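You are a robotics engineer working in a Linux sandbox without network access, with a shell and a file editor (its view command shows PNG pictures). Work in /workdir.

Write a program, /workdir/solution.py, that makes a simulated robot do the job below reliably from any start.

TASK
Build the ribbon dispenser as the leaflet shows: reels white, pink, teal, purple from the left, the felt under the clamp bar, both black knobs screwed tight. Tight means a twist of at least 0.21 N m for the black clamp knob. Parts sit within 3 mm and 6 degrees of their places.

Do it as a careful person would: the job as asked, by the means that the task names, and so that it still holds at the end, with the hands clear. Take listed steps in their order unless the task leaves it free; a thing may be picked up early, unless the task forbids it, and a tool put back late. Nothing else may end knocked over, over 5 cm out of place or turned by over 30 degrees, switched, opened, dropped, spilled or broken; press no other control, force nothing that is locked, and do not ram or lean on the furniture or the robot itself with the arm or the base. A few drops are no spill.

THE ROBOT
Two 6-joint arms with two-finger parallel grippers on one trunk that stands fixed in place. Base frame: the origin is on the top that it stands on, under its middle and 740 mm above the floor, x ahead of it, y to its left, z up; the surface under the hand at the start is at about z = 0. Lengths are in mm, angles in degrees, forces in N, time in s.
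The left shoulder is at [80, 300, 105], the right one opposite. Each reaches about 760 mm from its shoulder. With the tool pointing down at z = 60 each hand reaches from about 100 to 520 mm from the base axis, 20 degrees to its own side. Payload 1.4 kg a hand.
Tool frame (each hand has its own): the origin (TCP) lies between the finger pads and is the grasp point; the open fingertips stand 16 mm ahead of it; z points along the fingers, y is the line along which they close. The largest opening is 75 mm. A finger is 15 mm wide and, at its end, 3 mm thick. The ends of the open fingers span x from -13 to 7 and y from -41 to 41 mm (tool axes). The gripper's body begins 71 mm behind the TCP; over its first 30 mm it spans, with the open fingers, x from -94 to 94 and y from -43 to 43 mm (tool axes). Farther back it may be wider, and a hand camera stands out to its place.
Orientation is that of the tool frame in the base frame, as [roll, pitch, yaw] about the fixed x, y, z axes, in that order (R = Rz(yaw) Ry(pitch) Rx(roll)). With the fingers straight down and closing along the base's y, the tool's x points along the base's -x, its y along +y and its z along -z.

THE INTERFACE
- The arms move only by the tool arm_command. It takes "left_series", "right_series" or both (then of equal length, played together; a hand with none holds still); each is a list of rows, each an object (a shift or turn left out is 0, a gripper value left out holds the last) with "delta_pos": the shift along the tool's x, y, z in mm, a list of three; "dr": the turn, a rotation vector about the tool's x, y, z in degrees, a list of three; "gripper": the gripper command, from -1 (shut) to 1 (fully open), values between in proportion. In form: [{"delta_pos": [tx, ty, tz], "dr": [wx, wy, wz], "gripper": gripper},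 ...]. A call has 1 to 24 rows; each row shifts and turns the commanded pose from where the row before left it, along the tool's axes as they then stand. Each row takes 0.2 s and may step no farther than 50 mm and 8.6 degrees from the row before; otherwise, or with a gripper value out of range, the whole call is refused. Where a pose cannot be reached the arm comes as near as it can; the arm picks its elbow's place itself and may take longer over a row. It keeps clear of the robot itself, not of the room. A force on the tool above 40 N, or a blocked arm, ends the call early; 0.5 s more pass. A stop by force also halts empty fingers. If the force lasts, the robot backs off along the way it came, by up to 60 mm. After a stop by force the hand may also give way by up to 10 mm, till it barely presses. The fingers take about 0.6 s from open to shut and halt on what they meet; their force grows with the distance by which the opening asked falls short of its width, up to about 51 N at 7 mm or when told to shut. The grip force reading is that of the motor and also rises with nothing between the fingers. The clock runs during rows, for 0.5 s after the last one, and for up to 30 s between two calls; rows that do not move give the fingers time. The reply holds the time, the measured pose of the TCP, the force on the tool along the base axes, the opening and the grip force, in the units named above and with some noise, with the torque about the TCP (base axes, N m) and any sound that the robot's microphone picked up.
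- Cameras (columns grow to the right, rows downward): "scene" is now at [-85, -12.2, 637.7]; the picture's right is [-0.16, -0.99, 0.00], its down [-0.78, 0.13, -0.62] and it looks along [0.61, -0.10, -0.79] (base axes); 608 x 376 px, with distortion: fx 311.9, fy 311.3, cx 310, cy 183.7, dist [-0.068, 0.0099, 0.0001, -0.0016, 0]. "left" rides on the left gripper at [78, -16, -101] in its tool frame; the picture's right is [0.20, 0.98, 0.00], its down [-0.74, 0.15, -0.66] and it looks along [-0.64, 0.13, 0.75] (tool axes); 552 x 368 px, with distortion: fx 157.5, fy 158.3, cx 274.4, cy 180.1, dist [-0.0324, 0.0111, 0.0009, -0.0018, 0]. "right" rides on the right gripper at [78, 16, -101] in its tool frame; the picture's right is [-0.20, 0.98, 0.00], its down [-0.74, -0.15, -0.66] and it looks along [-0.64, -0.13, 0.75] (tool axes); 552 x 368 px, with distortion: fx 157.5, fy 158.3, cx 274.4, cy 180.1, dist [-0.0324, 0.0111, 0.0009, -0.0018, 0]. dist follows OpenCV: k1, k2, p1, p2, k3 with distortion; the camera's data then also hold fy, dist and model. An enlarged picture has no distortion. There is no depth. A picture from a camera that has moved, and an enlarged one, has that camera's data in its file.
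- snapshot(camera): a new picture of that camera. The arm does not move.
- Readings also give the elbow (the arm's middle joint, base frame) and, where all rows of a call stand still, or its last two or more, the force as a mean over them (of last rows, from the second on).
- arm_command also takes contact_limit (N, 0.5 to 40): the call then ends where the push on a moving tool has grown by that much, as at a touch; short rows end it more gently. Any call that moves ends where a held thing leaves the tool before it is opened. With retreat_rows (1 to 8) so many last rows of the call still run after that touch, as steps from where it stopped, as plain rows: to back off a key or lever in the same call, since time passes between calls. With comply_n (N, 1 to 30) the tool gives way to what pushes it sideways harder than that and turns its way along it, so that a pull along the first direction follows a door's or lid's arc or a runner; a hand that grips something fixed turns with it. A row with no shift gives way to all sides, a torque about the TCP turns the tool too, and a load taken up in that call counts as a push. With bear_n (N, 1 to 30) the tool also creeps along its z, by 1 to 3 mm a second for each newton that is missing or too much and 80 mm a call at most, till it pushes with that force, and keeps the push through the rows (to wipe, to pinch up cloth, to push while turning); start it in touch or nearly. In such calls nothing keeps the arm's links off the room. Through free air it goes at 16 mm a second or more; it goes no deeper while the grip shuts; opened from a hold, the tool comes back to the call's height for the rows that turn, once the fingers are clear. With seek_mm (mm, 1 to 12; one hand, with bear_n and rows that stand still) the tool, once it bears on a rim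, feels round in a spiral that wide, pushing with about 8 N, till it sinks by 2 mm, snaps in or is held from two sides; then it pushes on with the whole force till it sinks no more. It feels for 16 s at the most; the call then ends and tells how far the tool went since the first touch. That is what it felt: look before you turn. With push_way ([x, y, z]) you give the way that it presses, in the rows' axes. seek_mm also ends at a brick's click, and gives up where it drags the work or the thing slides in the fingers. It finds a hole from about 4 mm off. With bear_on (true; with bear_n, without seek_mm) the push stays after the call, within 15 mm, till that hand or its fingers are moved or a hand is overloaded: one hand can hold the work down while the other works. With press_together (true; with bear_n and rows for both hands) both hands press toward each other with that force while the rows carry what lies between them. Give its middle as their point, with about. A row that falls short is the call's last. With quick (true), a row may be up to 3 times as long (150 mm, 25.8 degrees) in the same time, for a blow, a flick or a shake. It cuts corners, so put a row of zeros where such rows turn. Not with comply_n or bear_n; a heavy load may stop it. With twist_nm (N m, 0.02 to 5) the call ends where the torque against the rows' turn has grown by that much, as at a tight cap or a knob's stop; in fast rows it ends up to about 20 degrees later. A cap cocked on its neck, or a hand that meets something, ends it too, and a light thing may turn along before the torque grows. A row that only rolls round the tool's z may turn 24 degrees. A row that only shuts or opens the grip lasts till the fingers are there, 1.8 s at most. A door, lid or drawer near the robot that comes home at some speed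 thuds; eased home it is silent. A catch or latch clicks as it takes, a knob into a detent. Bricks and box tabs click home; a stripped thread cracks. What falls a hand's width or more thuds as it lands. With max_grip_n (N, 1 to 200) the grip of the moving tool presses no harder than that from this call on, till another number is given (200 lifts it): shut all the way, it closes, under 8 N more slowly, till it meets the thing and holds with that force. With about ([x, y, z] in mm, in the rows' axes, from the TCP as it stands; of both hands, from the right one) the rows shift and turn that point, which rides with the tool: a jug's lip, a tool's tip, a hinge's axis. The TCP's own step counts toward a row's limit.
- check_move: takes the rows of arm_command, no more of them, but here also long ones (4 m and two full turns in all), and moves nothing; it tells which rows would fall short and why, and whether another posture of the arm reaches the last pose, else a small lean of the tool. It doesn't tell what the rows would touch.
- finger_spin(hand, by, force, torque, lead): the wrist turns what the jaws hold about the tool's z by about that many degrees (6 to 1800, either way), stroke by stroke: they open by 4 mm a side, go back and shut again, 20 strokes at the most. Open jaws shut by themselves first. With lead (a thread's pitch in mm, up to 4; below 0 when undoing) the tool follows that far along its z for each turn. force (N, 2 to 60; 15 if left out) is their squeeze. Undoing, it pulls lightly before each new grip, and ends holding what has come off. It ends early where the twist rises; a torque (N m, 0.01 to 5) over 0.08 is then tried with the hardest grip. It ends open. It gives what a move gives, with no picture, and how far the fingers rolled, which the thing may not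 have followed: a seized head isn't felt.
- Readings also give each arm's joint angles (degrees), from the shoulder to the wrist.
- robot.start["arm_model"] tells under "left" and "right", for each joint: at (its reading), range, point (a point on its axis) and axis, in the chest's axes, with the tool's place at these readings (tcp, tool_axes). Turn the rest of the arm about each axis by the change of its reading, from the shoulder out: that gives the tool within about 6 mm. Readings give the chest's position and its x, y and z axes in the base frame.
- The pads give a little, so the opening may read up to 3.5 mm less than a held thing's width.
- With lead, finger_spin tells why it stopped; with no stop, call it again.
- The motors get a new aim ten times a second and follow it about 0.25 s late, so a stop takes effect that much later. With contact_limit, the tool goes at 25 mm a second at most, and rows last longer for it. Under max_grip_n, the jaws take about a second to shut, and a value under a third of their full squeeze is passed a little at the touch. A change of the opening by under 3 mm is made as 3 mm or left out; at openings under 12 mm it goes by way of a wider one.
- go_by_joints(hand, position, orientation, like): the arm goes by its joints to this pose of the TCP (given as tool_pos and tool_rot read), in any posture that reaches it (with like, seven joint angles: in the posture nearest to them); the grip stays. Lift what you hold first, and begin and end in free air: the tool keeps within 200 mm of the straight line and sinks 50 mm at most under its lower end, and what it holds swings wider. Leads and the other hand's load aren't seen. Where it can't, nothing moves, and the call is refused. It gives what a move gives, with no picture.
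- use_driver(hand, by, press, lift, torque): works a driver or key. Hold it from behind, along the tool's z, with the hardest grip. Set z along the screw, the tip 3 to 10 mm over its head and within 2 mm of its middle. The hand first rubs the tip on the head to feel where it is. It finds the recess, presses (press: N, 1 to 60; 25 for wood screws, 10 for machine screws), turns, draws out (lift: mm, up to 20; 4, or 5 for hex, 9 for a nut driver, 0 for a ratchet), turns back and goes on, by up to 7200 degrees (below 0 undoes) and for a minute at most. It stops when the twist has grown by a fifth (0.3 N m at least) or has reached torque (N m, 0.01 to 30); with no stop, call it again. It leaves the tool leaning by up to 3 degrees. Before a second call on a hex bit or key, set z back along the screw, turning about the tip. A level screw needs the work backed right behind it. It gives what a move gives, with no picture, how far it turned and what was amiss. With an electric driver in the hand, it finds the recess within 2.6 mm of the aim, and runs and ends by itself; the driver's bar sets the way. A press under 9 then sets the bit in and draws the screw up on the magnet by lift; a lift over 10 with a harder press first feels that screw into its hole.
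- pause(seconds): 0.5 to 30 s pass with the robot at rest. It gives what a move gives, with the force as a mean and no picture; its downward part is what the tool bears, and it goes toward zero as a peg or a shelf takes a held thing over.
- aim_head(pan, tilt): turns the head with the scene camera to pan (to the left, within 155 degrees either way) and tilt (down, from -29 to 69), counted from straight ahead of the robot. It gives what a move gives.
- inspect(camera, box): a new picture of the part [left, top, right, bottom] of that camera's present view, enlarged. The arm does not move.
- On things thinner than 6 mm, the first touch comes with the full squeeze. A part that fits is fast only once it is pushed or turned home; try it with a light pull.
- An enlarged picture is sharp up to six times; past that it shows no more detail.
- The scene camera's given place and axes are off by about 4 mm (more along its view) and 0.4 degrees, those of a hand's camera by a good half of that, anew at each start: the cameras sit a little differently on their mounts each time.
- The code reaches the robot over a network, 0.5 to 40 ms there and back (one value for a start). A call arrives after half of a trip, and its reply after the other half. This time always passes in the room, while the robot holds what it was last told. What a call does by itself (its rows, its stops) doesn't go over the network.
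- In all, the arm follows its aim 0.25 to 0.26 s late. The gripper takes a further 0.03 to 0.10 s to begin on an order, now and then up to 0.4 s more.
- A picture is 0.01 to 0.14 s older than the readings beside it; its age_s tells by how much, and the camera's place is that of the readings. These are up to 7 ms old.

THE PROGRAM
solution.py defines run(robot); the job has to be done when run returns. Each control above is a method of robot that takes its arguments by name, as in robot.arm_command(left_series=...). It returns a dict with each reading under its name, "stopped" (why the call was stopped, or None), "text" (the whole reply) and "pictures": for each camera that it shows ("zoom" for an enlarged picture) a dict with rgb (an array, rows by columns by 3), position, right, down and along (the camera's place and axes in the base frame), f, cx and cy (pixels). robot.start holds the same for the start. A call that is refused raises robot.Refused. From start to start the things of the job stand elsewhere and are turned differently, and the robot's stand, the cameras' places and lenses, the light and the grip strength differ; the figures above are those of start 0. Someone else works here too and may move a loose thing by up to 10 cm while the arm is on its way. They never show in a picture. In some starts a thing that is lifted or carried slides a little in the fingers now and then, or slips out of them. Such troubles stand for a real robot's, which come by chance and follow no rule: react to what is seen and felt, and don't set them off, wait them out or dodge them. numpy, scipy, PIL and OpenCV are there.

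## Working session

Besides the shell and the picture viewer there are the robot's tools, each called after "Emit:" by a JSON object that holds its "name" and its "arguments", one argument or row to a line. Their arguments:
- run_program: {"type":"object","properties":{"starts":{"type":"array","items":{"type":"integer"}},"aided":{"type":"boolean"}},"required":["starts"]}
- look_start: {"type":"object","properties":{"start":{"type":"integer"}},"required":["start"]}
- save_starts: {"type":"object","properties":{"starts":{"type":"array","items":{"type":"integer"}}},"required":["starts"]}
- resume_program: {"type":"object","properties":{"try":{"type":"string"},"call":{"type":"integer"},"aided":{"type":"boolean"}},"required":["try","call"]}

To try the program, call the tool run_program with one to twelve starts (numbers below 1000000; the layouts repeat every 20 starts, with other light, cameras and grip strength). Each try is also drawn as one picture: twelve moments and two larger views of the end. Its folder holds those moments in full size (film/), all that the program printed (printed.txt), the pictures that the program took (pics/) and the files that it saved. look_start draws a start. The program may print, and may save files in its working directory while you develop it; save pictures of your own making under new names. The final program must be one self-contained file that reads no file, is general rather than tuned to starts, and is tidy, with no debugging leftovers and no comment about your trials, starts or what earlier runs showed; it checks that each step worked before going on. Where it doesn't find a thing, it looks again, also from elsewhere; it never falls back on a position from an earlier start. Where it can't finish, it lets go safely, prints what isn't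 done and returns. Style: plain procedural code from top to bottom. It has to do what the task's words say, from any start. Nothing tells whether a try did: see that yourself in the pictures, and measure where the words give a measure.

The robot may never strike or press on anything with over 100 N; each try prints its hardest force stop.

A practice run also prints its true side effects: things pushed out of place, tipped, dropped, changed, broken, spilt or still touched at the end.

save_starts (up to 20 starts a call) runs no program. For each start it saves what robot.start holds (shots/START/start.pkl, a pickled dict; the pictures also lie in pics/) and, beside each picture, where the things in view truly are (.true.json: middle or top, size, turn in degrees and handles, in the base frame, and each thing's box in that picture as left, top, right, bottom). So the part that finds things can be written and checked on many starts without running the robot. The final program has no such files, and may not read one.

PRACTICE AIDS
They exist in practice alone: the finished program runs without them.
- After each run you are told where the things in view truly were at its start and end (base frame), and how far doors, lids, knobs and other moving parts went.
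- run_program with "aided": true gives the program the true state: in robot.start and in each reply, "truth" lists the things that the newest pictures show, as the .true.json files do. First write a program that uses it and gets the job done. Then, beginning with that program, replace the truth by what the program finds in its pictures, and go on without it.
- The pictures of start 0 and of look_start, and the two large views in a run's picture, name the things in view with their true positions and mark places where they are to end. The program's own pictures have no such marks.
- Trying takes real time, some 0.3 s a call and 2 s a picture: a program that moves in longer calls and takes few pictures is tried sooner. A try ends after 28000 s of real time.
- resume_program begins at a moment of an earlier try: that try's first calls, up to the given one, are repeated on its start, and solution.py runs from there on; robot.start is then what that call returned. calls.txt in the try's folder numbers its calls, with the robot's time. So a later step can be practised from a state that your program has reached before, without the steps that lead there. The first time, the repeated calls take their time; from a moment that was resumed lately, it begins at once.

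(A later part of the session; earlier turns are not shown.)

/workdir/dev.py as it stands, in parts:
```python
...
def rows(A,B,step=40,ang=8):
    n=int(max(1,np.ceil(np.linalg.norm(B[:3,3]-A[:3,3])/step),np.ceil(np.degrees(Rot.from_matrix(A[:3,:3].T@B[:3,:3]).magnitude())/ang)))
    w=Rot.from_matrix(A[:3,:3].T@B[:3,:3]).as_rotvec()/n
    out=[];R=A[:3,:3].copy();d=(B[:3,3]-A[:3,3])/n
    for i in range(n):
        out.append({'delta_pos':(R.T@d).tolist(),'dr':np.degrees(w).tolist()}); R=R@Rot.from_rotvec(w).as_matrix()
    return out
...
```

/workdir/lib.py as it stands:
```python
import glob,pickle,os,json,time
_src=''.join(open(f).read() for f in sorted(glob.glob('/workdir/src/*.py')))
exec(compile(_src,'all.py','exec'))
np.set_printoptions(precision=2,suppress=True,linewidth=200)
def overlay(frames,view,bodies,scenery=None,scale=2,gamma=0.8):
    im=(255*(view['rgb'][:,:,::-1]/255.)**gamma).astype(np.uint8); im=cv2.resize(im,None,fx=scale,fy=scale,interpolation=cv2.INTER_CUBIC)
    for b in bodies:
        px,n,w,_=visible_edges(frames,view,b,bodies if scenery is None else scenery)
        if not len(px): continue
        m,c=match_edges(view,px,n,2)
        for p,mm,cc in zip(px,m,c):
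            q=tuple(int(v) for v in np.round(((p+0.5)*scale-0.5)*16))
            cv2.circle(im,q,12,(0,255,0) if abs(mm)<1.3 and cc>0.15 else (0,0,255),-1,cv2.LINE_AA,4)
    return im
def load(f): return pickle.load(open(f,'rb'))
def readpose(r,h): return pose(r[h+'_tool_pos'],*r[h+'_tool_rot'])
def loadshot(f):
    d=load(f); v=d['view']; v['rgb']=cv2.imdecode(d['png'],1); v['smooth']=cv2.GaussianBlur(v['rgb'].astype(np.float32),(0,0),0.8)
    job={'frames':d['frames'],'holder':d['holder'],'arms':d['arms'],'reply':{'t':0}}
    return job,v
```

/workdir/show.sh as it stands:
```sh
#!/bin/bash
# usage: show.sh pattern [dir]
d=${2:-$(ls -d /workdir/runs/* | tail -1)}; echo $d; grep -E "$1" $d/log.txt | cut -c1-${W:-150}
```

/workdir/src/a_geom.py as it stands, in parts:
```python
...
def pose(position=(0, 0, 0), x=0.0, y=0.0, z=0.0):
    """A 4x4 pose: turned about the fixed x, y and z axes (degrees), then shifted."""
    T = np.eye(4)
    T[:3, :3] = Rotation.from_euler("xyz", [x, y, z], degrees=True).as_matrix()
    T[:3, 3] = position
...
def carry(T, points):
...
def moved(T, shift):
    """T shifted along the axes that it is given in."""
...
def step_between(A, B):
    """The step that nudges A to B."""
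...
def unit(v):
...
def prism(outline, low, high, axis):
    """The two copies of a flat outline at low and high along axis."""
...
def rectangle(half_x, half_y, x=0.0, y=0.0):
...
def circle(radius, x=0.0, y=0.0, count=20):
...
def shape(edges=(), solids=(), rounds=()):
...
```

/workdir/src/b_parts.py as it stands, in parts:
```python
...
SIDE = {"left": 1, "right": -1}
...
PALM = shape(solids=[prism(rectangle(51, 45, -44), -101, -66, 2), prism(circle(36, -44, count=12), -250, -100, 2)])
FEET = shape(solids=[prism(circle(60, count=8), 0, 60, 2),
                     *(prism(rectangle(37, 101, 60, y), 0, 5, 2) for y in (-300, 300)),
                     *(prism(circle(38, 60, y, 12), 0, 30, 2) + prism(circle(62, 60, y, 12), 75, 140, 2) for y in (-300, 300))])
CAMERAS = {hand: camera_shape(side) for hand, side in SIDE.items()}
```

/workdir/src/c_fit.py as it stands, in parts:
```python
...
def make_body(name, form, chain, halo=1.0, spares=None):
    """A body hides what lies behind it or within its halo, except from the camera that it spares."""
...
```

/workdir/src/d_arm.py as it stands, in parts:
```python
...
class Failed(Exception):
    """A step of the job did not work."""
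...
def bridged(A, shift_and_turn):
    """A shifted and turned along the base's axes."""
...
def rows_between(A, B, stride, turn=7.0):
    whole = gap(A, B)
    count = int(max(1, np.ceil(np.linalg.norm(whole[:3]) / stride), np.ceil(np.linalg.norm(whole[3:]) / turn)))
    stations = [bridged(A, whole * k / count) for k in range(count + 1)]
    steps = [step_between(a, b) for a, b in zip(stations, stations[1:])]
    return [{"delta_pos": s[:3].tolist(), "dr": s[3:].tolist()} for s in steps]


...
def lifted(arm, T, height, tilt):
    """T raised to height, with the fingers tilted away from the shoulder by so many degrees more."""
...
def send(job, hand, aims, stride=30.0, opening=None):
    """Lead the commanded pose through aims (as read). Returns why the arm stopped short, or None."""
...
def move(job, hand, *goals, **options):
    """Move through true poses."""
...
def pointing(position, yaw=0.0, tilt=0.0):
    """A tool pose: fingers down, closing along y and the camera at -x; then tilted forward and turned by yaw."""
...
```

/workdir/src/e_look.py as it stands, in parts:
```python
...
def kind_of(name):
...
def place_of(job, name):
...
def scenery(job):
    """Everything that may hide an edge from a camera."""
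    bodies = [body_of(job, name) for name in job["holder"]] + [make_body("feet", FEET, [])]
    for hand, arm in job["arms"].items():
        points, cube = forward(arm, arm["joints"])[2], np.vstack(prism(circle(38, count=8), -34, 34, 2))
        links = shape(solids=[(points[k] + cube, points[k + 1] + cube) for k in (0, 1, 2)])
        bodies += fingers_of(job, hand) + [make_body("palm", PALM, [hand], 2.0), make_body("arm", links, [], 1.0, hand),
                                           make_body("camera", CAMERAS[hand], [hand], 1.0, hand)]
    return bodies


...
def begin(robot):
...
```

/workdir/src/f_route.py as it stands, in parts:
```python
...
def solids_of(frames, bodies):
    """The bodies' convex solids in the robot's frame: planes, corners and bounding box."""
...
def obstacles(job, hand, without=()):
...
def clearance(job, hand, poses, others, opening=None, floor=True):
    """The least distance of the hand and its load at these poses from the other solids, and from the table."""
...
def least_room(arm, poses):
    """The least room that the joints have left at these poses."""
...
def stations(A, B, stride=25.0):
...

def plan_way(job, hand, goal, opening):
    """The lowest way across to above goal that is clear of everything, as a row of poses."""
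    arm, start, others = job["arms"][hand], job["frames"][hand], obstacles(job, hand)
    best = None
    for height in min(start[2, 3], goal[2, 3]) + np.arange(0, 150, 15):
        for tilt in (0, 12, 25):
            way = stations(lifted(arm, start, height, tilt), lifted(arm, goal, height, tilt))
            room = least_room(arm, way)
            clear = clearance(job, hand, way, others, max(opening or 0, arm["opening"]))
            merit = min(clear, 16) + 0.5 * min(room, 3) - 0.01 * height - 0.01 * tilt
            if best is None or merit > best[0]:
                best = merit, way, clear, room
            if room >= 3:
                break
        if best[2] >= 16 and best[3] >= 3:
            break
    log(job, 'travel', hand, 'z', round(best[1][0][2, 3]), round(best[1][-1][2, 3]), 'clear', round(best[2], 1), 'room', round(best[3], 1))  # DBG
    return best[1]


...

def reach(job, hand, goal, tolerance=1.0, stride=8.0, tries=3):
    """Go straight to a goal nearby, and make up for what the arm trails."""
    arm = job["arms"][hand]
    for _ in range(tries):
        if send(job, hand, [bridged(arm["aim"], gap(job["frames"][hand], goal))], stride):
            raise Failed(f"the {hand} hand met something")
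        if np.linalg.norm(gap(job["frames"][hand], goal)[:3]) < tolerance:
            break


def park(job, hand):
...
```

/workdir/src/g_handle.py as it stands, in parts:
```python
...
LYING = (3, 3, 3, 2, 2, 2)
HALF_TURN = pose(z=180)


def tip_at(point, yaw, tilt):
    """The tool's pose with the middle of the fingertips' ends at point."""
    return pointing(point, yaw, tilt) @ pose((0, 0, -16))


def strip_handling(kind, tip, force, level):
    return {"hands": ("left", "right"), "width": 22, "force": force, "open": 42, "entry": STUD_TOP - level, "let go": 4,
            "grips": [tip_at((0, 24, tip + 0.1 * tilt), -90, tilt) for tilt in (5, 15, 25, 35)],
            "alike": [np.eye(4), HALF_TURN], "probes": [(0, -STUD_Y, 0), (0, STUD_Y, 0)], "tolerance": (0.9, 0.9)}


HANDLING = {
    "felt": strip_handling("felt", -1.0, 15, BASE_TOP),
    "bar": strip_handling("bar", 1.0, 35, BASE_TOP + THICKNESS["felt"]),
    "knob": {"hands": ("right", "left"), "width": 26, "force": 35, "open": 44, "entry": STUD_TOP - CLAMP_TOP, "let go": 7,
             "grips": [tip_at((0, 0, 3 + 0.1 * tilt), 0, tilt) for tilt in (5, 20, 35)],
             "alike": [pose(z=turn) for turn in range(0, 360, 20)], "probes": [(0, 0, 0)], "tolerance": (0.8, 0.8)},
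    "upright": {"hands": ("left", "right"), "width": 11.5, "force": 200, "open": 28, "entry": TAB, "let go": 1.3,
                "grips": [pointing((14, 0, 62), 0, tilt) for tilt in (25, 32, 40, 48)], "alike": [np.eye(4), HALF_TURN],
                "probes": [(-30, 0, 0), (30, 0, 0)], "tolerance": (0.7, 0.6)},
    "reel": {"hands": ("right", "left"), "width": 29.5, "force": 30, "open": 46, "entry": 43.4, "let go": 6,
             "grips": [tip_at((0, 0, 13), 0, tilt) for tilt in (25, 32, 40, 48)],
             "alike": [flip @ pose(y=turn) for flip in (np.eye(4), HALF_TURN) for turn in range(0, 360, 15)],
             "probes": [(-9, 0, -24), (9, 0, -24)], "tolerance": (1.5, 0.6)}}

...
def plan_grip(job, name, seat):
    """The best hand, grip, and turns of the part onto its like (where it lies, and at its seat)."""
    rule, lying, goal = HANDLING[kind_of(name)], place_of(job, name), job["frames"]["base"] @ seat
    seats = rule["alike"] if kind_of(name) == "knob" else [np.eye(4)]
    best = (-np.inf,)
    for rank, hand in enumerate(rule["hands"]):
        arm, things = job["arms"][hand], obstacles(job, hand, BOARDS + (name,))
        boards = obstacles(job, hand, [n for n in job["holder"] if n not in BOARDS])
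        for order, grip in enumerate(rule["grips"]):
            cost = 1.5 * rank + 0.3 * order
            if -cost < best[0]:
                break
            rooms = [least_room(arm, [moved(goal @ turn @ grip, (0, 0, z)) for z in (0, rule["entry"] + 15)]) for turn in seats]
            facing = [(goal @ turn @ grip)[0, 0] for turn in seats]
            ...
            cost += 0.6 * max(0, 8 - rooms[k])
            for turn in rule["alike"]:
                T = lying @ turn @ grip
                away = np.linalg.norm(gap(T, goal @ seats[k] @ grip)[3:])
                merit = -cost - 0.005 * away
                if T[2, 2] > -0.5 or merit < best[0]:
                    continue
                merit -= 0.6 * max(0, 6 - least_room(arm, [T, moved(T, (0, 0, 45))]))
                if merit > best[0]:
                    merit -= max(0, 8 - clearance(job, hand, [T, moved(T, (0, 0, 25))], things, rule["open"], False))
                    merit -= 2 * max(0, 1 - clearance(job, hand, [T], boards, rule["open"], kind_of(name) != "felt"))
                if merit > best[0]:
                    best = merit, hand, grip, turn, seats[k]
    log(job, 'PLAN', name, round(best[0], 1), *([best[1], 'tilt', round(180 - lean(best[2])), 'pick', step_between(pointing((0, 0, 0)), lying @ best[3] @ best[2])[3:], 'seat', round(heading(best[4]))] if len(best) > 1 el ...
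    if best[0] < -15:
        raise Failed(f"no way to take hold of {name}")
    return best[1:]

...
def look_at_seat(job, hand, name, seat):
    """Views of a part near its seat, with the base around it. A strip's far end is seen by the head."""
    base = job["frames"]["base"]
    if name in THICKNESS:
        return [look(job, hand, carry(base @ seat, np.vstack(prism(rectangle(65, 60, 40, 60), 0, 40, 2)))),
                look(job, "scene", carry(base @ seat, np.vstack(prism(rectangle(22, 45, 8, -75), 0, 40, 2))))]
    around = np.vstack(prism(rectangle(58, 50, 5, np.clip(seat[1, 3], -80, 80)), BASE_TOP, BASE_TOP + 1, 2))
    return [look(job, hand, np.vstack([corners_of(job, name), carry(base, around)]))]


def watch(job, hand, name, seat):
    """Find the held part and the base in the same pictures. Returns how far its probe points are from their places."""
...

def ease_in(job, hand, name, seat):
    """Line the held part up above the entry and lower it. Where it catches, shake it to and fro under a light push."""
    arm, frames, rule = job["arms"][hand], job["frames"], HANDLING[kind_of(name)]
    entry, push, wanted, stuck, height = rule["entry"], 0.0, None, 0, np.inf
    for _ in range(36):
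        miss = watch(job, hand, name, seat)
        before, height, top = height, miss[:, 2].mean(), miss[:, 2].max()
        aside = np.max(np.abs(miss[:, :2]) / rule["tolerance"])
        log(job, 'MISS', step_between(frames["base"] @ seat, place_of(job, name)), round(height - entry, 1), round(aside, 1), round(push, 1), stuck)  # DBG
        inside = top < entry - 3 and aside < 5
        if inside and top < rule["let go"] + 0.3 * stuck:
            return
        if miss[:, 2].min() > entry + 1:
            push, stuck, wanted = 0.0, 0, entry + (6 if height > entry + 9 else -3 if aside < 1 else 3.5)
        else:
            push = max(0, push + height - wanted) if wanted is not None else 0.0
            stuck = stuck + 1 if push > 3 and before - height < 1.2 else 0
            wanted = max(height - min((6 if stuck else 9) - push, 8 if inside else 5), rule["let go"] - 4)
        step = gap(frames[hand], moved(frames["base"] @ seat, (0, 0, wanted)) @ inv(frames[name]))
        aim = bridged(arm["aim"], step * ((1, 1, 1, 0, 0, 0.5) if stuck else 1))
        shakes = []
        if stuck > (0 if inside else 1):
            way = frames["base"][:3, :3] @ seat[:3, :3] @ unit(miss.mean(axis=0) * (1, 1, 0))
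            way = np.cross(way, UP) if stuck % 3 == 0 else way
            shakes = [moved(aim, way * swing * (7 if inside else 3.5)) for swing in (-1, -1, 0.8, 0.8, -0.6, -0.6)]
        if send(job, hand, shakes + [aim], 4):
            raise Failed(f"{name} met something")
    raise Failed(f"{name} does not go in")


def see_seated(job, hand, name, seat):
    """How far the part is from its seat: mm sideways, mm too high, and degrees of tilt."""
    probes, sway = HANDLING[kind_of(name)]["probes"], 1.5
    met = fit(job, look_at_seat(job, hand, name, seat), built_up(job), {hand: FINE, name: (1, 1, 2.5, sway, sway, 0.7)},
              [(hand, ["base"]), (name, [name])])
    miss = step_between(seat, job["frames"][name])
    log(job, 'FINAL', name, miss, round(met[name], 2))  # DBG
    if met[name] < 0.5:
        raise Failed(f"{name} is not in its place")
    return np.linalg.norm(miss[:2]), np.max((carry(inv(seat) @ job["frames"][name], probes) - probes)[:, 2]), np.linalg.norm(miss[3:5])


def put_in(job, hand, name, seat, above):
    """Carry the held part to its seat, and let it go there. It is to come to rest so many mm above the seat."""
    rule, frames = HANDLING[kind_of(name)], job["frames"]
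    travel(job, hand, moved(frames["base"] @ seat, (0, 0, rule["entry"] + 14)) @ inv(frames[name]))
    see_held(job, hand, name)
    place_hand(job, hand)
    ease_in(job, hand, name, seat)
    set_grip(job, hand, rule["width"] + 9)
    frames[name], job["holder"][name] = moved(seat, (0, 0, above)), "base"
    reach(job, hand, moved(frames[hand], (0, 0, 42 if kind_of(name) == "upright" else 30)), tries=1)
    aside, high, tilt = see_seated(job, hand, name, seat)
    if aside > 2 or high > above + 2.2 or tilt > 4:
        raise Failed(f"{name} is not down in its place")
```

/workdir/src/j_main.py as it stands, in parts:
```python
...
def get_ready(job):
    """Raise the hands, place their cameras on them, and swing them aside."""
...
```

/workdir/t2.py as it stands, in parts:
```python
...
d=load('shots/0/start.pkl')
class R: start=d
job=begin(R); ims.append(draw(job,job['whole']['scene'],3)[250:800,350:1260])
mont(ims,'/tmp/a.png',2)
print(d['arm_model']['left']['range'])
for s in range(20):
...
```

```bash
cd /workdir && python3 - <<'E'
p='src/g_handle.py'; s=open(p).read()
a=s.index('def ease_in('); b=s.index('def see_seated(')
s=s[:a]+'''def steer(job, hand, name, goal, shakes=(), share=1):
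    """One step that takes the held part to goal (in the base's frame), by way of shifts around it."""
    frames = job["frames"]
    aim = bridged(job["arms"][hand]["aim"], share * gap(frames[hand], frames["base"] @ goal @ inv(frames[name])))
    if send(job, hand, [moved(aim, shake) for shake in shakes] + [aim], 4):
        raise Failed(f"{name} met something")


def enter(job, hand, name, seat):
    """Line the held part up above its entry and dip it in. Where it catches, lift it and try a little to the side."""
    frames, rule = job["frames"], HANDLING[kind_of(name)]
    for attempt in range(10):
        dither = carry(pose(z=137 * attempt), (0.5 * ((attempt + 2) // 4), 0, rule["entry"]))
        hover, *between, dipped = [seat @ pose(dither + (0, y, z), x=roll) for y, z, roll in rule["way in"]]
        for _ in range(7):
            miss = watch(job, hand, name, hover)
            aside = np.max(np.abs(miss[:, :2]) / rule["tolerance"])
            log(job, 'MISS', step_between(frames["base"] @ hover, place_of(job, name)), round(aside, 1), 'hover', 0)  # DBG
            if aside < 1 and -3 < miss[:, 2].min() and miss[:, 2].max() < 3.5:
                break
            steer(job, hand, name, moved(hover, (0, 0, np.clip(aside - 4, 0, 4))))
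        above = job["arms"][hand]["aim"]
        for goal in between:
            reach(job, hand, frames["base"] @ goal @ inv(frames[name]), 1.2, 4)
        for _ in range(2):
            steer(job, hand, name, dipped)
            miss = watch(job, hand, name, dipped)
            log(job, 'MISS', step_between(frames["base"] @ dipped, place_of(job, name)), round(miss[:, 2].max(), 1), 'dip', attempt)  # DBG
            if miss[:, 2].max() < 2 and np.abs(miss[:, :2]).max() < 4:
                return miss[:, 2].mean() + dipped[2, 3] - seat[2, 3]
        send(job, hand, [moved(above, (0, 0, 1.5))], 4)
    raise Failed(f"{name} does not go in")


def lower(job, hand, name, seat, height):
    """Lower the part that has entered. Where it catches, shake it to and fro under a light push."""
    frames, rule = job["frames"], HANDLING[kind_of(name)]
    push, stuck, shakes = 0.0, 0, []
    for _ in range(24):
        wanted = max(height - min((6 if stuck else 9) - push, 7), rule["let go"] - 4)
        steer(job, hand, name, moved(seat, (0, 0, wanted)), shakes, np.array((1, 1, 1, 0, 0, 0.5)) if stuck else 1)
        miss = watch(job, hand, name, seat)
        log(job, 'MISS', step_between(frames["base"] @ seat, place_of(job, name)), round(push, 1), 'lower', stuck)  # DBG
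        if miss[:, 2].max() < rule["let go"] + 0.3 * stuck:
            return
        before, height = height, miss[:, 2].mean()
        push = max(0, push + height - wanted)
        stuck = stuck + 1 if push > 3 and before - height < 1.2 else 0
        way = (frames["base"] @ seat @ pose(z=90 * (stuck % 3 == 0)))[:3, :3] @ unit(miss.mean(axis=0) * (1, 1, 0))
        shakes = [7 * swing * way for swing in (-1, -1, 0.8, 0.8, -0.6, -0.6) if stuck]
    raise Failed(f"{name} does not go down")


'''+s[b:]
s=s.replace("    ease_in(job, hand, name, seat)\n","    lower(job, hand, name, seat, enter(job, hand, name, seat))\n")
s=s.replace('''HALF_TURN = pose(z=180)
''','''HALF_TURN = pose(z=180)

# Ways into an entry, as (y, height above the entry, roll). A reel barely fits between its uprights, so one flange
# goes in first and presses its upright aside.
STRAIGHT = [(0, 4, 0), (0, -4, 0)]
ASKEW = [(-1.5, 10.5, 12), (-1.5, 3.3, 12), (-6.5, 2.8, 12), (-6.5, -4, 12)]
''')
s=s.replace('''"tolerance": (0.9, 0.9)}''','''"tolerance": (0.9, 0.9),
            "way in": STRAIGHT}''').replace('''"tolerance": (0.8, 0.8)}''','''"tolerance": (0.8, 0.8),
             "way in": STRAIGHT}''').replace('''"tolerance": (0.7, 0.6)}''','''"tolerance": (0.7, 0.6), "way in": STRAIGHT}''')
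s=s.replace('''"tolerance": (1.5, 0.6)}''','''"tolerance": (1.5, 1.2), "way in": ASKEW}''').replace('"entry": 43.4','"entry": 39.7')
s=s.replace('''moved(frames["base"] @ seat, (0, 0, rule["entry"] + 14)) @ inv(frames[name]))''','''moved(frames["base"] @ seat, (0, 0, rule["entry"] + rule["way in"][0][1] + 11)) @ inv(frames[name]))''')
s=s.replace('''    around = np.vstack(prism(rectangle(58, 50, 5, np.clip(seat[1, 3], -80, 80)), BASE_TOP, BASE_TOP + 1, 2))''','''    around = np.vstack(prism(rectangle(58, 50, 5, np.clip(seat[1, 3], -80, 80)), BASE_TOP, BASE_TOP + 1, 2))''')
open(p,'w').write(s)
E
grep -n "def look_at_seat" -A10 src/g_handle.py; for s in 0 4 5; do grep -n "CHECKPOINT" runs/023_start$s/log.txt | tail -3; done; head -3 runs/023_start0/calls.txt; grep -n "" runs/023_start0/calls.txt | awk '$0~/ 64[5-9]\./' | head
```

```text
135:def look_at_seat(job, hand, name, seat):
136-    """Views of a part near its seat, with the base around it. A strip's far end is seen by the head."""
137-    base = job["frames"]["base"]
138-    if name in THICKNESS:
139-        return [look(job, hand, carry(base @ seat, np.vstack(prism(rectangle(65, 60, 40, 60), 0, 40, 2)))),
140-                look(job, "scene", carry(base @ seat, np.vstack(prism(rectangle(22, 45, 8, -75), 0, 40, 2))))]
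141-    around = np.vstack(prism(rectangle(58, 50, 5, np.clip(seat[1, 3], -80, 80)), BASE_TOP, BASE_TOP + 1, 2))
142-    return [look(job, hand, np.vstack([corners_of(job, name), carry(base, around)]))]
143-
144-
145-def watch(job, hand, name, seat):
907: 588.8 CHECKPOINT upright3
961: 612.4 CHECKPOINT upright5
1023: 647.7 CHECKPOINT white
1160: 676.1 CHECKPOINT white
1270: 730.2 CHECKPOINT pink
1444: 832.6 CHECKPOINT teal
1026: 620.9 CHECKPOINT upright5
1104: 659.6 CHECKPOINT white
1237: 736.1 CHECKPOINT pink
1 2.6 s arm_command
2 2.6 s inspect
3 5.3 s arm_command
545:545 646.3 s arm_command
546:546 647.7 s arm_command
547:547 647.7 s inspect
```

```bash
cd /workdir && export OMP_NUM_THREADS=1 OPENBLAS_NUM_THREADS=1 && python3 - <<'E'
import json
for s in range(20):
    T=json.load(open(f'shots/{s}/pics/000_scene.true.json'))['things']
    for c in ('left','right'):
        T+=json.load(open(f'shots/{s}/pics/000_{c}.true.json'))['things']
    ks={(tuple(round(v) for v in t['centre']),tuple(t['foot_top_z'])) for t in T if 'knob' in t['name']}
    tr={tuple(round(v) for v in t['centre'][:2]) for t in T if 'board of reels' in t['name']}
    b={tuple(round(v) for v in t['centre'][:2]) for t in T if t['name']=='dispenser base'}
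    print(s,'base',b,'tray',tr,[(k[0],k[1],round(((k[0][0]-60)**2+(k[0][1]+300)**2)**.5)) for k in ks])
E
```

```text
0 base set() tray {(334, -342)} [((314, -262, 15), (8.0, 21.0), 257), ((408, -225, 15), (8.0, 21.0), 356)]
1 base set() tray {(332, -338)} [((172, -248, 7), (0.0, 13.0), 123), ((360, -243, 15), (8.0, 21.0), 305)]
2 base set() tray {(275, -345)} [((306, -246, 15), (8.0, 21.0), 252), ((129, -247, 7), (0.0, 13.0), 87)]
3 base set() tray set() [((350, -363, 15), (8.0, 21.0), 297), ((292, -336, 15), (8.0, 21.0), 235)]
4 base set() tray set() [((348, -299, 15), (8.0, 21.0), 288), ((262, -281, 15), (8.0, 21.0), 203)]
5 base set() tray {(324, -348)} [((265, -276, 15), (8.0, 21.0), 206), ((390, -214, 11), (0.0, 22.0), 341)]
6 base set() tray {(323, -329)} [((213, -254, 11), (-2.0, 24.0), 160), ((363, -239, 15), (8.0, 21.0), 309)]
7 base set() tray {(333, -337)} [((420, -224, 15), (8.0, 21.0), 368), ((211, -236, 7), (0.0, 13.0), 164)]
8 base set() tray {(325, -345)} [((410, -228, 15), (8.0, 21.0), 357), ((272, -243, 15), (8.0, 21.0), 220)]
9 base set() tray {(329, -394)} [((431, -269, 13), (-3.0, 29.0), 372), ((290, -303, 15), (8.0, 21.0), 230)]
10 base set() tray {(332, -446)} [((149, -349, 7), (0.0, 13.0), 102), ((384, -370, 15), (8.0, 21.0), 331)]
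11 base set() tray {(334, -342)} [((422, -221, 15), (8.0, 21.0), 371), ((269, -237, 15), (8.0, 21.0), 218)]
12 base set() tray {(325, -295)} [((357, -164, 12), (-1.0, 26.0), 327), ((182, -233, 7), (0.0, 13.0), 139)]
13 base set() tray {(327, -353)} [((240, -257, 15), (8.0, 21.0), 185), ((383, -272, 15), (8.0, 21.0), 324)]
14 base set() tray {(325, -295)} [((257, -219, 15), (8.0, 21.0), 213), ((423, -180, 15), (8.0, 21.0), 382)]
15 base set() tray {(327, -341)} [((268, -247, 15), (8.0, 21.0), 215), ((438, -250, 13), (-3.0, 28.0), 381)]
16 base set() tray {(325, -345)} [((391, -216, 13), (-1.0, 27.0), 341), ((210, -236, 7), (0.0, 13.0), 163)]
17 base set() tray {(325, -245)} [((190, -217, 7), (0.0, 13.0), 154), ((364, -125, 15), (8.0, 21.0), 351)]
18 base set() tray {(333, -348)} [((394, -230, 15), (8.0, 21.0), 341), ((235, -244, 15), (8.0, 21.0), 184)]
19 base set() tray {(323, -345)} [((369, -227, 15), (8.0, 21.0), 318), ((313, -262, 15), (8.0, 21.0), 256)]
```

```bash
cd /workdir && export OMP_NUM_THREADS=1 OPENBLAS_NUM_THREADS=1 && cat > tk.py <<'E'
from lib import *
import lib
lib.log=lambda job,*a: print('   ',*a)
job=load('runs/023_start0/cp_bar.pkl'); job['reply']={'t':0}
F=job['frames']; F0=dict(F)
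arm=job['arms']['right']
for s,base,tray,k in [(2,(264,-60),(275,-345),(129,-247)),(10,(314,-160),(332,-446),(149,-349)),(1,(314,-60),(332,-338),(172,-248)),(12,(314,-10),(325,-295),(182,-233)),(17,(314,40),(325,-245),(190,-217))]:
    print(s,k)
    F.update(F0); db=np.array([*base,0])-F0['base'][:3,3]; dt=np.array([*tray,0])-F0['tray'][:3,3]
    F['base']=moved(F0['base'],db)
    for n in ('tray','knob 2',*REEL_ORDER): F[n]=moved(F0[n],dt)
    F['knob 1']=pose((*k,0))
    try: plan_grip(job,'knob 1',STEPS[2][1])
    except Failed as e: print(e)
    for hand in ('right','left'):
      arm=job['arms'][hand]
      for tilt in (-50,-35,-20,-5,5,20,35):
        R=[]
        for yaw in range(-180,180,30):
            T=pose((*k,0),z=yaw)@tip_at((0,0,3+0.1*abs(tilt)),0,tilt)
            R.append((round(min(least_room(arm,[T]),least_room(arm,[moved(T,(0,0,45))]))),round(clearance(job,hand,[T],obstacles(job,hand,('knob 1',)),44,False))))
        if max(r[0] for r in R)>0: print('  ',hand,tilt,' '.join(f"{y}:{r[0]}/{r[1]}" for y,r in zip(range(-180,180,30),R) if r[0]>0))
E
python3 tk.py
```

```text
2 (129, -247)
    PLAN knob 1 -21.3 right tilt 5 pick [ 0. -5.  0.] seat 0
no way to take hold of knob 1
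   right -50 -60:9/-30 -30:7/-36 0:4/-21 30:3/-36 60:3/-36 90:6/0 120:9/-15 150:3/-18
   right -35 -60:3/-30 -30:11/-37 0:9/0 30:8/-18 60:8/-19 90:10/0 120:8/-3
   right -20 -30:6/-10 0:11/-3 30:13/-6 60:12/-4 90:9/-4 120:3/-11
   right -5 -30:1/-13 0:4/-6 30:5/-17 60:4/-17 90:3/-17
   left -50 30:20/-36
   left -35 30:11/-18
   left 35 -120:32/-15 -90:44/-28 -60:40/-23 -30:14/-29
10 (149, -349)
    PLAN knob 1 -9.7 right tilt 5 pick [ 3.49 -4.16 79.95] seat 0
   right -50 -120:11/-18 -90:6/17 -60:3/-21 -30:1/-29 0:2/-21 30:6/-36 60:10/-26 90:1/-13
   right -35 -120:7/3 -90:11/21 -60:8/0 -30:7/-15 0:8/3 30:10/-12 60:8/-12
   right -20 -120:3/-3 -90:9/17 -60:14/1 -30:13/1 0:14/-4 30:10/-4 60:3/-2
   right -5 -90:4/5 -60:6/-6 -30:7/-17 0:6/-17 30:4/-7
   right 5 -90:1/-6 -60:2/-6 -30:2/-32 0:2/-32 30:1/-5
   right 20 -120:1/-7 60:1/-7
1 (172, -248)
    PLAN knob 1 -1.1 right tilt 5 pick [ 0.87 -4.95 19.99] seat 0
   right -50 -90:3/7 -60:10/-21 -30:4/-30 60:1/-36 90:6/18 120:12/-5
   right -35 -60:12/-17 -30:10/-34 0:7/1 30:6/-19 60:8/-18 90:11/18 120:8/4
   right -20 -60:7/-6 -30:15/-11 0:14/10 30:13/0 60:14/0 90:12/17 120:4/15
   right -5 -60:4/11 -30:8/12 0:10/-2 30:11/-17 60:10/-17 90:6/18 120:2/14
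   right 5 -90:1/3 -60:3/14 -30:4/16 0:5/-7 30:5/-32 60:5/-24 90:3/13 120:2/14 150:1/-8
   right 20 -60:3/14 90:1/6 120:4/14
   left 35 -120:23/3 -90:40/9 -60:38/14 -30:14/-6
12 (182, -233)
    PLAN knob 1 -0.4 right tilt 5 pick [ 0. -5.  0.] seat 0
   right -50 -90:2/-5 -60:11/-21 -30:4/-41 90:5/1 120:12/12 150:1/-18
   right -35 -60:13/-19 -30:10/-28 0:7/-17 30:5/-6 60:7/-10 90:11/5 120:12/14
   right -20 -60:8/-15 -30:16/-8 0:14/-17 30:13/-6 60:14/-6 90:16/9 120:7/15
   right -5 -60:5/-4 -30:10/-5 0:13/0 30:14/-15 60:13/-14 90:10/11 120:5/12
   right 5 -90:3/11 -60:5/-2 -30:6/-4 0:7/9 30:8/-32 60:7/-21 90:6/12 120:4/10 150:3/10
   right 20 -60:5/2 -30:2/3 90:2/13 120:6/7
   left 35 -120:30/3 -90:45/10 -60:44/8 -30:25/12
17 (190, -217)
    PLAN knob 1 -1.2 right tilt 35 pick [ 12.21 -33.55  38.73] seat 0
   right -50 -90:1/-11 -60:13/-30 -30:4/-32 90:3/-17 120:11/10 150:4/-14
   right -35 -60:13/-31 -30:11/-33 0:6/-15 30:4/-18 60:6/-6 90:10/1 120:16/8 150:1/4
   right -20 -60:9/-10 -30:17/-28 0:14/-2 30:13/-15 60:14/-6 90:16/2 120:11/9
   right -5 -90:2/5 -60:7/-5 -30:12/-9 0:16/-2 30:17/-9 60:16/-5 90:13/2 120:8/6 150:2/15
   right 5 -90:5/4 -60:7/-5 -30:8/-5 0:10/10 30:10/-21 60:10/-18 90:9/5 120:7/4 150:5/11
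   right 20 -60:8/-4 -30:4/-3 0:1/20 60:1/-24 90:4/7 120:7/0
   right 35 -30:2/6 90:1/4 120:2/-2
   left -50 30:7/-21
   left -35 30:2/-18
   left 20 -90:8/3 -60:8/-4
   left 35 -120:36/-3 -90:51/3 -60:50/1 -30:35/6
```

```bash
cd /workdir && cat > solution.py <<'E'
import sys; sys.path.insert(0,'/workdir')
from exp import *
def run(robot):
    job=begin(robot); get_ready(job)
    k=(129,-247,0)
    for hand,neutral,cands in (('right',pointing((230,-250,130),0,5),[(y,t) for t in (-50,-35,-20,-5) for y in (-30,0,30,60,75,90,105,120)]),('left',pointing((250,-50,130),-60,25),[(y,t) for t in (35,43) for y in (-135,-120,-105,-90,-60,-30)])):
        if hand=='left': park(job,'right')
        arm=job['arms'][hand]
        move(job,hand,neutral,opening=44)
        for yaw,tilt in cands:
            T=pose(k,z=yaw)@tip_at((0,0,3+0.1*abs(tilt)),0,tilt)
            A=arm['aim']; rows=[]
            for B in (moved(T,(70,0,70)),moved(T,(0,0,45)),T):
                st=step_between(A,B); rows.append({'delta_pos':st[:3].tolist(),'dr':st[3:].tolist()}); A=B
            try: r=robot.check_move(**{hand+'_series':rows}); txt=r['text']
            except robot.Refused as e: txt='REFUSED '+str(e)
            log(job,'CM',hand,yaw,tilt,round(least_room(arm,[T])),round(clearance(job,hand,[T],solids_of({},[make_body('feet',FEET,[])]),44,False)),txt.replace('\n',' ')[:330])
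    robot.inspect(camera='scene',box=[380,220,560,376])
E
```

```text
(no output)
```

Emit:
{"name": "run_program", "arguments": {
  "starts": [2]
}}

```text
start 2: the program ran to its end; ended at 17 s after 54 calls; force stops 0; side effects: none; picture: runs/024_start2/film.png
truly, at the start (base frame, mm): wooden upright middle [326.0, 324.0, 47.0], turned -85.0 degrees; wooden upright middle [330.0, 278.0, 47.0], turned -85.0 degrees; wooden upright middle [334.0, 232.0, 47.0], turned -85.0 degrees; wooden upright middle [338.0, 186.0, 47.0], turned -85.0 degrees; wooden upright middle [342.0, 140.0, 47.0], turned -85.0 degrees; white lace reel middle [325.0, -325.0, 34.0], turned 0.0 degrees; teal ribbon reel middle [325.0, -415.0, 34.0], turned 0.0 degrees; purple ribbon reel middle [225.0, -325.0, 34.0], turned 0.0 degrees; green felt strip middle [190.0, 219.0, 19.0], turned -85.0 degrees; silver clamp bar middle [245.0, 224.0, 20.0], turned -85.0 degrees; black clamp knob middle [129.0, -247.0, 7.0], turned 57.0 degrees; black clamp knob middle [306.0, -246.0, 15.0], turned 47.0 degrees; board of uprights middle [279.0, 227.0, 8.0], turned -85.0 degrees; small pink lace top middle [552.0, 277.0, 31.0], its own corners (two of the hem, then the upper outer ends) [[568.0, 350.0, 10.0], [616.0, 185.0, 2.0], [547.0, 252.0, 1.0], [533.0, 273.0, 1.0]], the middle of its top edge [612.0, 247.0, 2.0], 15% lying open; board of reels middle [275.0, -345.0, 7.0], turned -90.0 degrees; green shorts middle [546.0, -388.0, 37.0], its own corners (two of the hem, then the upper outer ends) [[508.0, -364.0, 1.0], [527.0, -450.0, 2.0], [577.0, -412.0, 2.0], [592.0, -363.0, 1.0]], the middle of its top edge [638.0, -382.0, 6.0], 24% lying open
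truly, at the end (base frame, mm): wooden upright middle [326.0, 324.0, 47.0], turned -85.0 degrees; wooden upright middle [330.0, 278.0, 47.0], turned -85.0 degrees; wooden upright middle [334.0, 232.0, 47.0], turned -85.0 degrees; wooden upright middle [338.0, 186.0, 47.0], turned -85.0 degrees; wooden upright middle [342.0, 140.0, 47.0], turned -85.0 degrees; white lace reel middle [325.0, -325.0, 34.0], turned 0.0 degrees; pink ribbon reel middle [225.0, -415.0, 34.0], turned 0.0 degrees; teal ribbon reel middle [325.0, -415.0, 34.0], turned 0.0 degrees; purple ribbon reel middle [225.0, -325.0, 34.0], turned 0.0 degrees; green felt strip middle [190.0, 219.0, 19.0], turned -85.0 degrees; silver clamp bar middle [245.0, 224.0, 20.0], turned -85.0 degrees; black clamp knob middle [129.0, -247.0, 7.0], turned 57.0 degrees; black clamp knob middle [306.0, -246.0, 15.0], turned 47.0 degrees; dispenser base middle [264.0, -60.0, 25.0], turned -90.0 degrees; board of reels middle [275.0, -345.0, 7.0], turned -90.0 degrees; dispenser leaflet middle [529.0, -65.0, 133.0], turned -91.0 degrees
```

```bash
cd /workdir && W=260 ./show.sh CM | cut -c8-; ls runs/024_start2/pics | tail -3
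```

```text
r/runs/024_start2
CM right -30 -50 18 16 right hand would fall short: row 1 (row 1: joint 4 at its end (1 is at the shoulder); short by 9.0 mm and 16.0 degrees; another posture of the arm reaches the last pose)
CM right 0 -50 14 28 right hand would fall short: row 1, 2 (row 1: joint 4 at its end (1 is at the shoulder); short by 18.0 mm and 23.0 degrees; another posture of the arm reaches the last pose)
CM right 30 -50 12 16 right hand would fall short: row 1, 2 (row 1: joint 4 at its end (1 is at the shoulder); short by 19.0 mm and 27.0 degrees; another posture of the arm reaches the last pose)
CM right 60 -50 13 9 right hand would fall short: row 1, 2 (row 1: joint 4 at its end (1 is at the shoulder); short by 19.0 mm and 32.0 degrees; another posture of the arm reaches the last pose)
CM right 75 -50 14 7 right hand would fall short: row 1, 3 (row 1: joint 4 at its end (1 is at the shoulder); short by 11.0 mm and 23.0 degrees; another posture of the arm reaches the last pose)
CM right 90 -50 16 0 right hand would fall short: row 2, 3 (row 2: the arm would meet the robot's body; short by 5.0 mm and 0.0 degrees; no clear posture reaches the last pose from here; it does with the tool turned by [-30.0, 0.0, 0.0] degrees about th
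CM right 105 -50 18 -12 right hand would fall short: row 2, 3 (row 2: the arm would meet the robot's body; short by 17.0 mm and 0.0 degrees; no clear posture reaches the last pose from here)
CM right 120 -50 14 -15 right hand would fall short: row 2, 3 (row 2: the arm would meet the robot's body; short by 42.0 mm and 0.0 degrees; no clear posture reaches the last pose from here)
CM right -30 -35 12 14 every row is in reach
CM right 0 -35 18 14 every row is in reach
CM right 30 -35 19 15 every row is in reach
CM right 60 -35 20 8 right hand would fall short: row 3 (row 3: the arm would meet the robot's body; short by 13.0 mm and 0.0 degrees; no clear posture reaches the last pose from here; it does with the tool turned by [-14.0, -2.0, 6.0] degrees about the
CM right 75 -35 18 7 right hand would fall short: row 3 (row 3: the arm would meet the robot's body; short by 45.0 mm and 0.0 degrees; no clear posture reaches the last pose from here; it does with the tool turned by [-8.0, 11.0, -6.0] degrees about the
CM right 90 -35 15 0 right hand would fall short: row 2, 3 (row 2: the arm would meet the robot's body; short by 3.0 mm and 0.0 degrees; no clear posture reaches the last pose from here; it does with the tool turned by [0.0, 25.0, -17.0] degrees about t
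CM right 105 -35 12 -3 right hand would fall short: row 2, 3 (row 2: the arm would meet the robot's body; short by 9.0 mm and 0.0 degrees; no clear posture reaches the last pose from here)
CM right 120 -35 8 -3 right hand would fall short: row 2, 3 (row 2: the arm would meet the robot's body; short by 14.0 mm and 0.0 degrees; no clear posture reaches the last pose from here)
CM right -30 -20 6 0 right hand would fall short: row 2, 3 (row 2: the arm would meet the robot's body; short by 8.0 mm and 0.0 degrees; another posture of the arm reaches the last pose)
CM right 0 -20 11 -3 every row is in reach
CM right 30 -20 13 -4 right hand would fall short: row 3 (row 3: the arm would meet the robot's body; short by 43.0 mm and 0.0 degrees; no clear posture reaches the last pose from here; it does with the tool turned by [-14.0, 4.0, 4.0] degrees about the
CM right 60 -20 12 -4 right hand would fall short: row 2, 3 (row 2: the arm would meet the robot's body; short by 12.0 mm and 0.0 degrees; no clear posture reaches the last pose from here; it does with the tool turned by [-26.0, 15.0, 0.0] degrees about
CM right 75 -20 11 -4 right hand would fall short: row 2, 3 (row 2: the arm would meet the robot's body; short by 8.0 mm and 0.0 degrees; no clear posture reaches the last pose from here; it does with the tool turned by [-15.0, 25.0, -7.0] degrees about
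CM right 90 -20 8 -4 right hand would fall short: row 2, 3 (row 2: the arm would meet the robot's body; short by 3.0 mm and 0.0 degrees; no clear posture reaches the last pose from here; it does with the tool turned by [0.0, 28.0, -10.0] degrees about t
CM right 105 -20 6 -4 right hand would fall short: row 2, 3 (row 2: the arm would meet the robot's body; short by 11.0 mm and 0.0 degrees; no clear posture reaches the last pose from here)
CM right 120 -20 3 -11 right hand would fall short: row 2, 3 (row 2: the arm would meet the robot's body; short by 22.0 mm and 0.0 degrees; no clear posture reaches the last pose from here)
CM right -30 -5 1 -13 right hand would fall short: row 2, 3 (row 2: the arm would meet the robot's body; short by 20.0 mm and 0.0 degrees; no clear posture reaches the last pose from here; it does with the tool turned by [-4.0, 14.0, 1.0] degrees about 
CM right 0 -5 4 -6 every row is in reach
CM right 30 -5 5 -17 right hand would fall short: row 2, 3 (row 2: the arm would meet the robot's body; short by 40.0 mm and 0.0 degrees; no clear posture reaches the last pose from here; it does with the tool turned by [-26.0, -15.0, 3.0] degrees about
CM right 60 -5 4 -17 right hand would fall short: row 2, 3 (row 2: the arm would meet the robot's body; short by 34.0 mm and 0.0 degrees; no clear posture reaches the last pose from here)
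CM right 75 -5 4 -17 right hand would fall short: row 2, 3 (row 2: the arm would meet the robot's body; short by 20.0 mm and 0.0 degrees; no clear posture reaches the last pose from here; it does with the tool turned by [-15.0, 26.0, -2.0] degrees about
CM right 90 -5 2 -17 right hand would fall short: row 2, 3 (row 2: the arm would meet the robot's body; short by 19.0 mm and 0.0 degrees; no clear posture reaches the last pose from here; it does with the tool turned by [0.0, 30.0, -3.0] degrees about t
CM right 105 -5 1 -14 right hand would fall short: row 2, 3 (row 2: the arm would meet the robot's body; short by 24.0 mm and 0.0 degrees; no clear posture reaches the last pose from here)
CM right 120 -5 -1 -19 right hand would fall short: row 2, 3 (row 2: the arm would meet the robot's body; short by 23.0 mm and 0.0 degrees; no clear posture reaches the last pose from here)
CM left -135 35 27 -4 left hand would fall short: row 1, 2, 3 (row 1: the arm can't take that pose from this posture; short by 22.0 mm and 8.0 degrees; no clear posture reaches the last pose from here; it does with the tool turned by [-11.0, 11.0, 0.0] 
CM left -120 35 41 -15 left hand would fall short: row 3 (row 3: the arm would meet the robot's body; short by 31.0 mm and 0.0 degrees; no clear posture reaches the last pose from here; it does with the tool turned by [6.0, 11.0, -9.0] degrees about the
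CM left -105 35 48 -22 left hand would fall short: row 2, 3 (row 2: the arm would meet the other arm; short by 3.0 mm and 0.0 degrees; no clear posture reaches the last pose from here; it does with the tool turned by [3.0, 12.0, -9.0] degrees about the 
CM left -90 35 52 -28 left hand would fall short: row 2, 3 (row 2: the arm would meet the robot's body; short by 11.0 mm and 0.0 degrees; no clear posture reaches the last pose from here; it does with the tool turned by [0.0, 25.0, -17.0] degrees about 
CM left -60 35 48 -23 left hand would fall short: row 2, 3 (row 2: the arm would meet the other arm; short by 13.0 mm and 0.0 degrees; no clear posture reaches the last pose from here)
CM left -30 35 27 -29 left hand would fall short: row 2, 3 (row 2: the arm would meet the other arm; short by 43.0 mm and 0.0 degrees; no clear posture reaches the last pose from here)
CM left -135 43 39 6 left hand would fall short: row 1 (row 1: the arm can't take that pose from this posture; short by 5.0 mm and 2.0 degrees; another posture of the arm reaches the last pose)
CM left -120 43 53 1 left hand would fall short: row 3 (row 3: the arm would meet the robot's body; short by 23.0 mm and 0.0 degrees; no clear posture reaches the last pose from here; it does with the tool turned by [5.0, 10.0, -10.0] degrees about the 
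CM left -105 43 62 -6 left hand would fall short: row 3 (row 3: the arm would meet the robot's body; short by 35.0 mm and 0.0 degrees; no clear posture reaches the last pose from here; it does with the tool turned by [3.0, 11.0, -10.0] degrees about the
CM left -90 43 64 -18 left hand would fall short: row 3 (row 3: the arm would meet the robot's body; short by 45.0 mm and 0.0 degrees; no clear posture reaches the last pose from here)
CM left -60 43 61 -23 left hand would fall short: row 3 (row 3: the arm would meet the robot's body; short by 45.0 mm and 0.0 degrees; no clear posture reaches the last pose from here)
CM left -30 43 39 -29 left hand would fall short: row 2, 3 (row 2: the arm would meet the other arm; short by 65.0 mm and 0.0 degrees; no clear posture reaches the last pose from here)
007_scene.png
056_zoom.json
056_zoom.png
```

```bash
cd /workdir && export OMP_NUM_THREADS=1 OPENBLAS_NUM_THREADS=1 && grep -h "out of reach" runs/022_start0/log.txt | head -2 | cut -c1-420; python3 - <<'E'
p='src/b_parts.py'; s=open(p).read()
s=s.replace('''FEET = shape(solids=[prism(circle(60, count=8), 0, 60, 2),
                     *(prism(rectangle(37, 101, 60, y), 0, 5, 2) for y in (-300, 300)),
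                     *(prism(circle(38, 60, y, 12), 0, 30, 2) + prism(circle(62, 60, y, 12), 75, 140, 2) for y in (-300, 300))])
''','''SHOULDER_X, SHOULDER_Y = 60.0, 300.0
FEET = shape(solids=[prism(circle(60, count=8), 0, 60, 2),
                     *(prism(rectangle(37, 101, SHOULDER_X, y), 0, 5, 2) for y in (-SHOULDER_Y, SHOULDER_Y))])
SHOULDERS = shape(solids=[prism(circle(38, SHOULDER_X, y, 12), 0, 30, 2) + prism(circle(62, SHOULDER_X, y, 12), 75, 140, 2)
                          for y in (-SHOULDER_Y, SHOULDER_Y)])
''')
open(p,'w').write(s)
p='src/e_look.py'; s=open(p).read()
s=s.replace('''+ [make_body("feet", FEET, [])]
''','''+ [make_body("robot", form, []) for form in (FEET, SHOULDERS)]
''')
open(p,'w').write(s)
p='src/f_route.py'; s=open(p).read()
a=s.index('def plan_way('); b=s.index('def reach(')
s=s[:a]+'''def pushed_out(T):
    """T moved straight away from the nearer shoulder, if it is close to that."""
    outward = (T[:3, 3] - (SHOULDER_X, np.copysign(SHOULDER_Y, T[1, 3]), 0)) * (1, 1, 0)
    return moved(T, unit(outward) * max(0, 175 - np.linalg.norm(outward)))


def clear_of_robot(job, hand, T):
    """Whether the hand can come down to T. Close to a shoulder, the robot is asked."""
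    if np.allclose(pushed_out(T), T):
        return True
    arm, above = job["arms"][hand], moved(T, (0, 0, 45))
    way = [arm["aim"], pointing((260, SHOULDER_Y * SIDE[hand], 130), 0, 12), pushed_out(above), above, T]
    rows = [row for A, B in zip(way, way[1:]) for row in rows_between(A, B, 1000, 360)]
    answer = job["robot"].check_move(**{hand + "_series": rows})["text"]
    log(job, 'check', step_between(pointing((0, 0, 0)), T)[3:], answer[:150])  # DBG
    return "every row is in reach" in answer


def plan_way(job, hand, goal, opening):
    """The corners of the lowest way across to above goal that is clear of everything."""
    arm, start, others = job["arms"][hand], job["frames"][hand], obstacles(job, hand)
    opening, shoulders = max(opening or 0, arm["opening"]), solids_of({}, [make_body("robot", SHOULDERS, [])])
    best = None
    for height in min(start[2, 3], goal[2, 3]) + np.arange(0, 150, 15):
        for tilt in (0, 12, 25):
            A, B = lifted(arm, start, height, tilt), lifted(arm, goal, height, tilt)
            corners = [A, pushed_out(A), pushed_out(B), B]
            legs = [stations(a, b) for a, b in zip(corners, corners[1:])]
            room = least_room(arm, sum(legs, []))
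            clear = min(clearance(job, hand, sum(legs, []), others, opening), clearance(job, hand, legs[1], shoulders, opening) + 16)
            merit = min(clear, 16) + 0.5 * min(room, 3) - 0.01 * height - 0.01 * tilt
            if best is None or merit > best[0]:
                best = merit, corners, clear, room
            if room >= 3:
                break
        if best[2] >= 16 and best[3] >= 3:
            break
    log(job, 'travel', hand, 'z', round(best[1][0][2, 3]), round(best[1][-1][2, 3]), 'clear', round(best[2], 1), 'room', round(best[3], 1))  # DBG
    return best[1]


def travel(job, hand, goal, opening=None):
    """Go up, across and down to goal."""
    arm = job["arms"][hand]
    for _ in range(3):
        start, way = job["frames"][hand], plan_way(job, hand, goal, opening)
        stop = move(job, hand, lifted(arm, start, min(start[2, 3] + 25, way[0][2, 3]), 0), *way, goal, opening=opening)
        if stop is None:
            return
        if stop != "out of reach":
            break
    raise Failed(f"the {hand} arm was stopped on its way")


'''+s[b:]
open(p,'w').write(s)
p='src/g_handle.py'; s=open(p).read()
s=s.replace('''"grips": [tip_at((0, 0, 3 + 0.1 * tilt), 0, tilt) for tilt in (5, 20, 35)],''','''"grips": [tip_at((0, 0, 3 + 0.1 * abs(tilt)), 0, tilt) for tilt in (5, 20, 35, -8, -20, -32)],''')
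s=s.replace('''                if merit > best[0]:
                    best = merit, hand, grip, turn, seats[k]''','''                    merit -= 0.15 * max(0, 10 - clearance(job, hand, [T], shoulders, rule["open"], False))
                if merit > max(best[0], -15) and clear_of_robot(job, hand, T):
                    best = merit, hand, grip, turn, seats[k]''')
s=s.replace('''    best = (-np.inf,)
    for rank''','''    best, shoulders = (-np.inf,), solids_of({}, [make_body("robot", SHOULDERS, [])])
    for rank''')
open(p,'w').write(s)
E
python3 - <<'E'
s=open('/workdir/tk.py').read()
s=s[:s.index("    for hand in ('right','left'):")]
s=s.replace("arm=job['arms']['right']\n","class R:\n    def check_move(s,**k): return {'text':'every row is in reach'}\njob['robot']=R()\n",1)
open('/workdir/tk.py','w').write(s)
E
time python3 tk.py
```

```text
  92.6 send left 17 at [255.59 -26.87  64.79] lag [ 41.1  302.6   13.62 -14.45   0.12   0.16] F [0.3, -1.5, 0.4] w 42.6  ['left hand out of reach, approached as far as the arm can: row 1 (row 1: joint 4 at its end (1 is at the shoulder); short by 23.0 mm and 0.0 degrees)']
  95.0 send left 2 at [255.11 -26.42  64.5 ] lag [ 0.14 -0.11 39.32 -0.2  -0.1  -0.02] F [0.9, -0.7, 0.3] w 42.6  ['left hand out of reach, approached as far as the arm can: row 1 (row 1: joint 4 at its end (1 is at the shoulder); short by 18.0 mm and 0.0 degrees)']
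2 (129, -247)
    check [ 0. -5.  0.] every row is in reach
    check [0. 8. 0.] every row is in reach
    check [ 0. 20.  0.] every row is in reach
    check [ 0. 32.  0.] every row is in reach
    PLAN knob 1 -1.8 right tilt 32 pick [ 0. 32.  0.] seat -20
10 (149, -349)
    check [ 0. -5.  0.] every row is in reach
    check [ -0.87  -4.95 -19.99] every row is in reach
    check [ -1.75  -4.8  -39.97] every row is in reach
    check [ 3.49 -4.16 79.95] every row is in reach
    check [0. 8. 0.] every row is in reach
    check [  2.79   7.67 -39.93] every row is in reach
    check [-5.58  6.66 79.86] every row is in reach
    PLAN knob 1 -1.3 right tilt 8 pick [-5.58  6.66 79.86] seat 0
1 (172, -248)
    check [ 0. -5.  0.] every row is in reach
    check [ -3.49  -4.16 -79.95] every row is in reach
    check [ 1.75 -4.8  39.97] every row is in reach
    check [ 0.87 -4.95 19.99] every row is in reach
    check [-2.79  7.67 39.93] every row is in reach
    check [-1.4   7.92 19.97] every row is in reach
    PLAN knob 1 -0.9 right tilt 8 pick [-1.4   7.92 19.97] seat -20
12 (182, -233)
    check [ 0. -5.  0.] every row is in reach
    check [ 0.87 -4.95 19.99] every row is in reach
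    PLAN knob 1 -0.5 right tilt 5 pick [ 0.87 -4.95 19.99] seat 0
17 (190, -217)
    check [ 0. -5.  0.] every row is in reach
    check [  0. -20.   0.] every row is in reach
    check [-17.43 -14.63 -98.87] every row is in reach
    check [ 12.21 -33.55  38.73] every row is in reach
    PLAN knob 1 -1.2 right tilt 35 pick [ 12.21 -33.55  38.73] seat 0
real	0m2.260s
user	0m2.178s
sys	0m0.052s
```

```bash
cd /workdir && printf "import sys; sys.path.insert(0,'/workdir')\nfrom exp import *\n" > solution.py && python3 -c "import solution"
```

```text
(no output)
```

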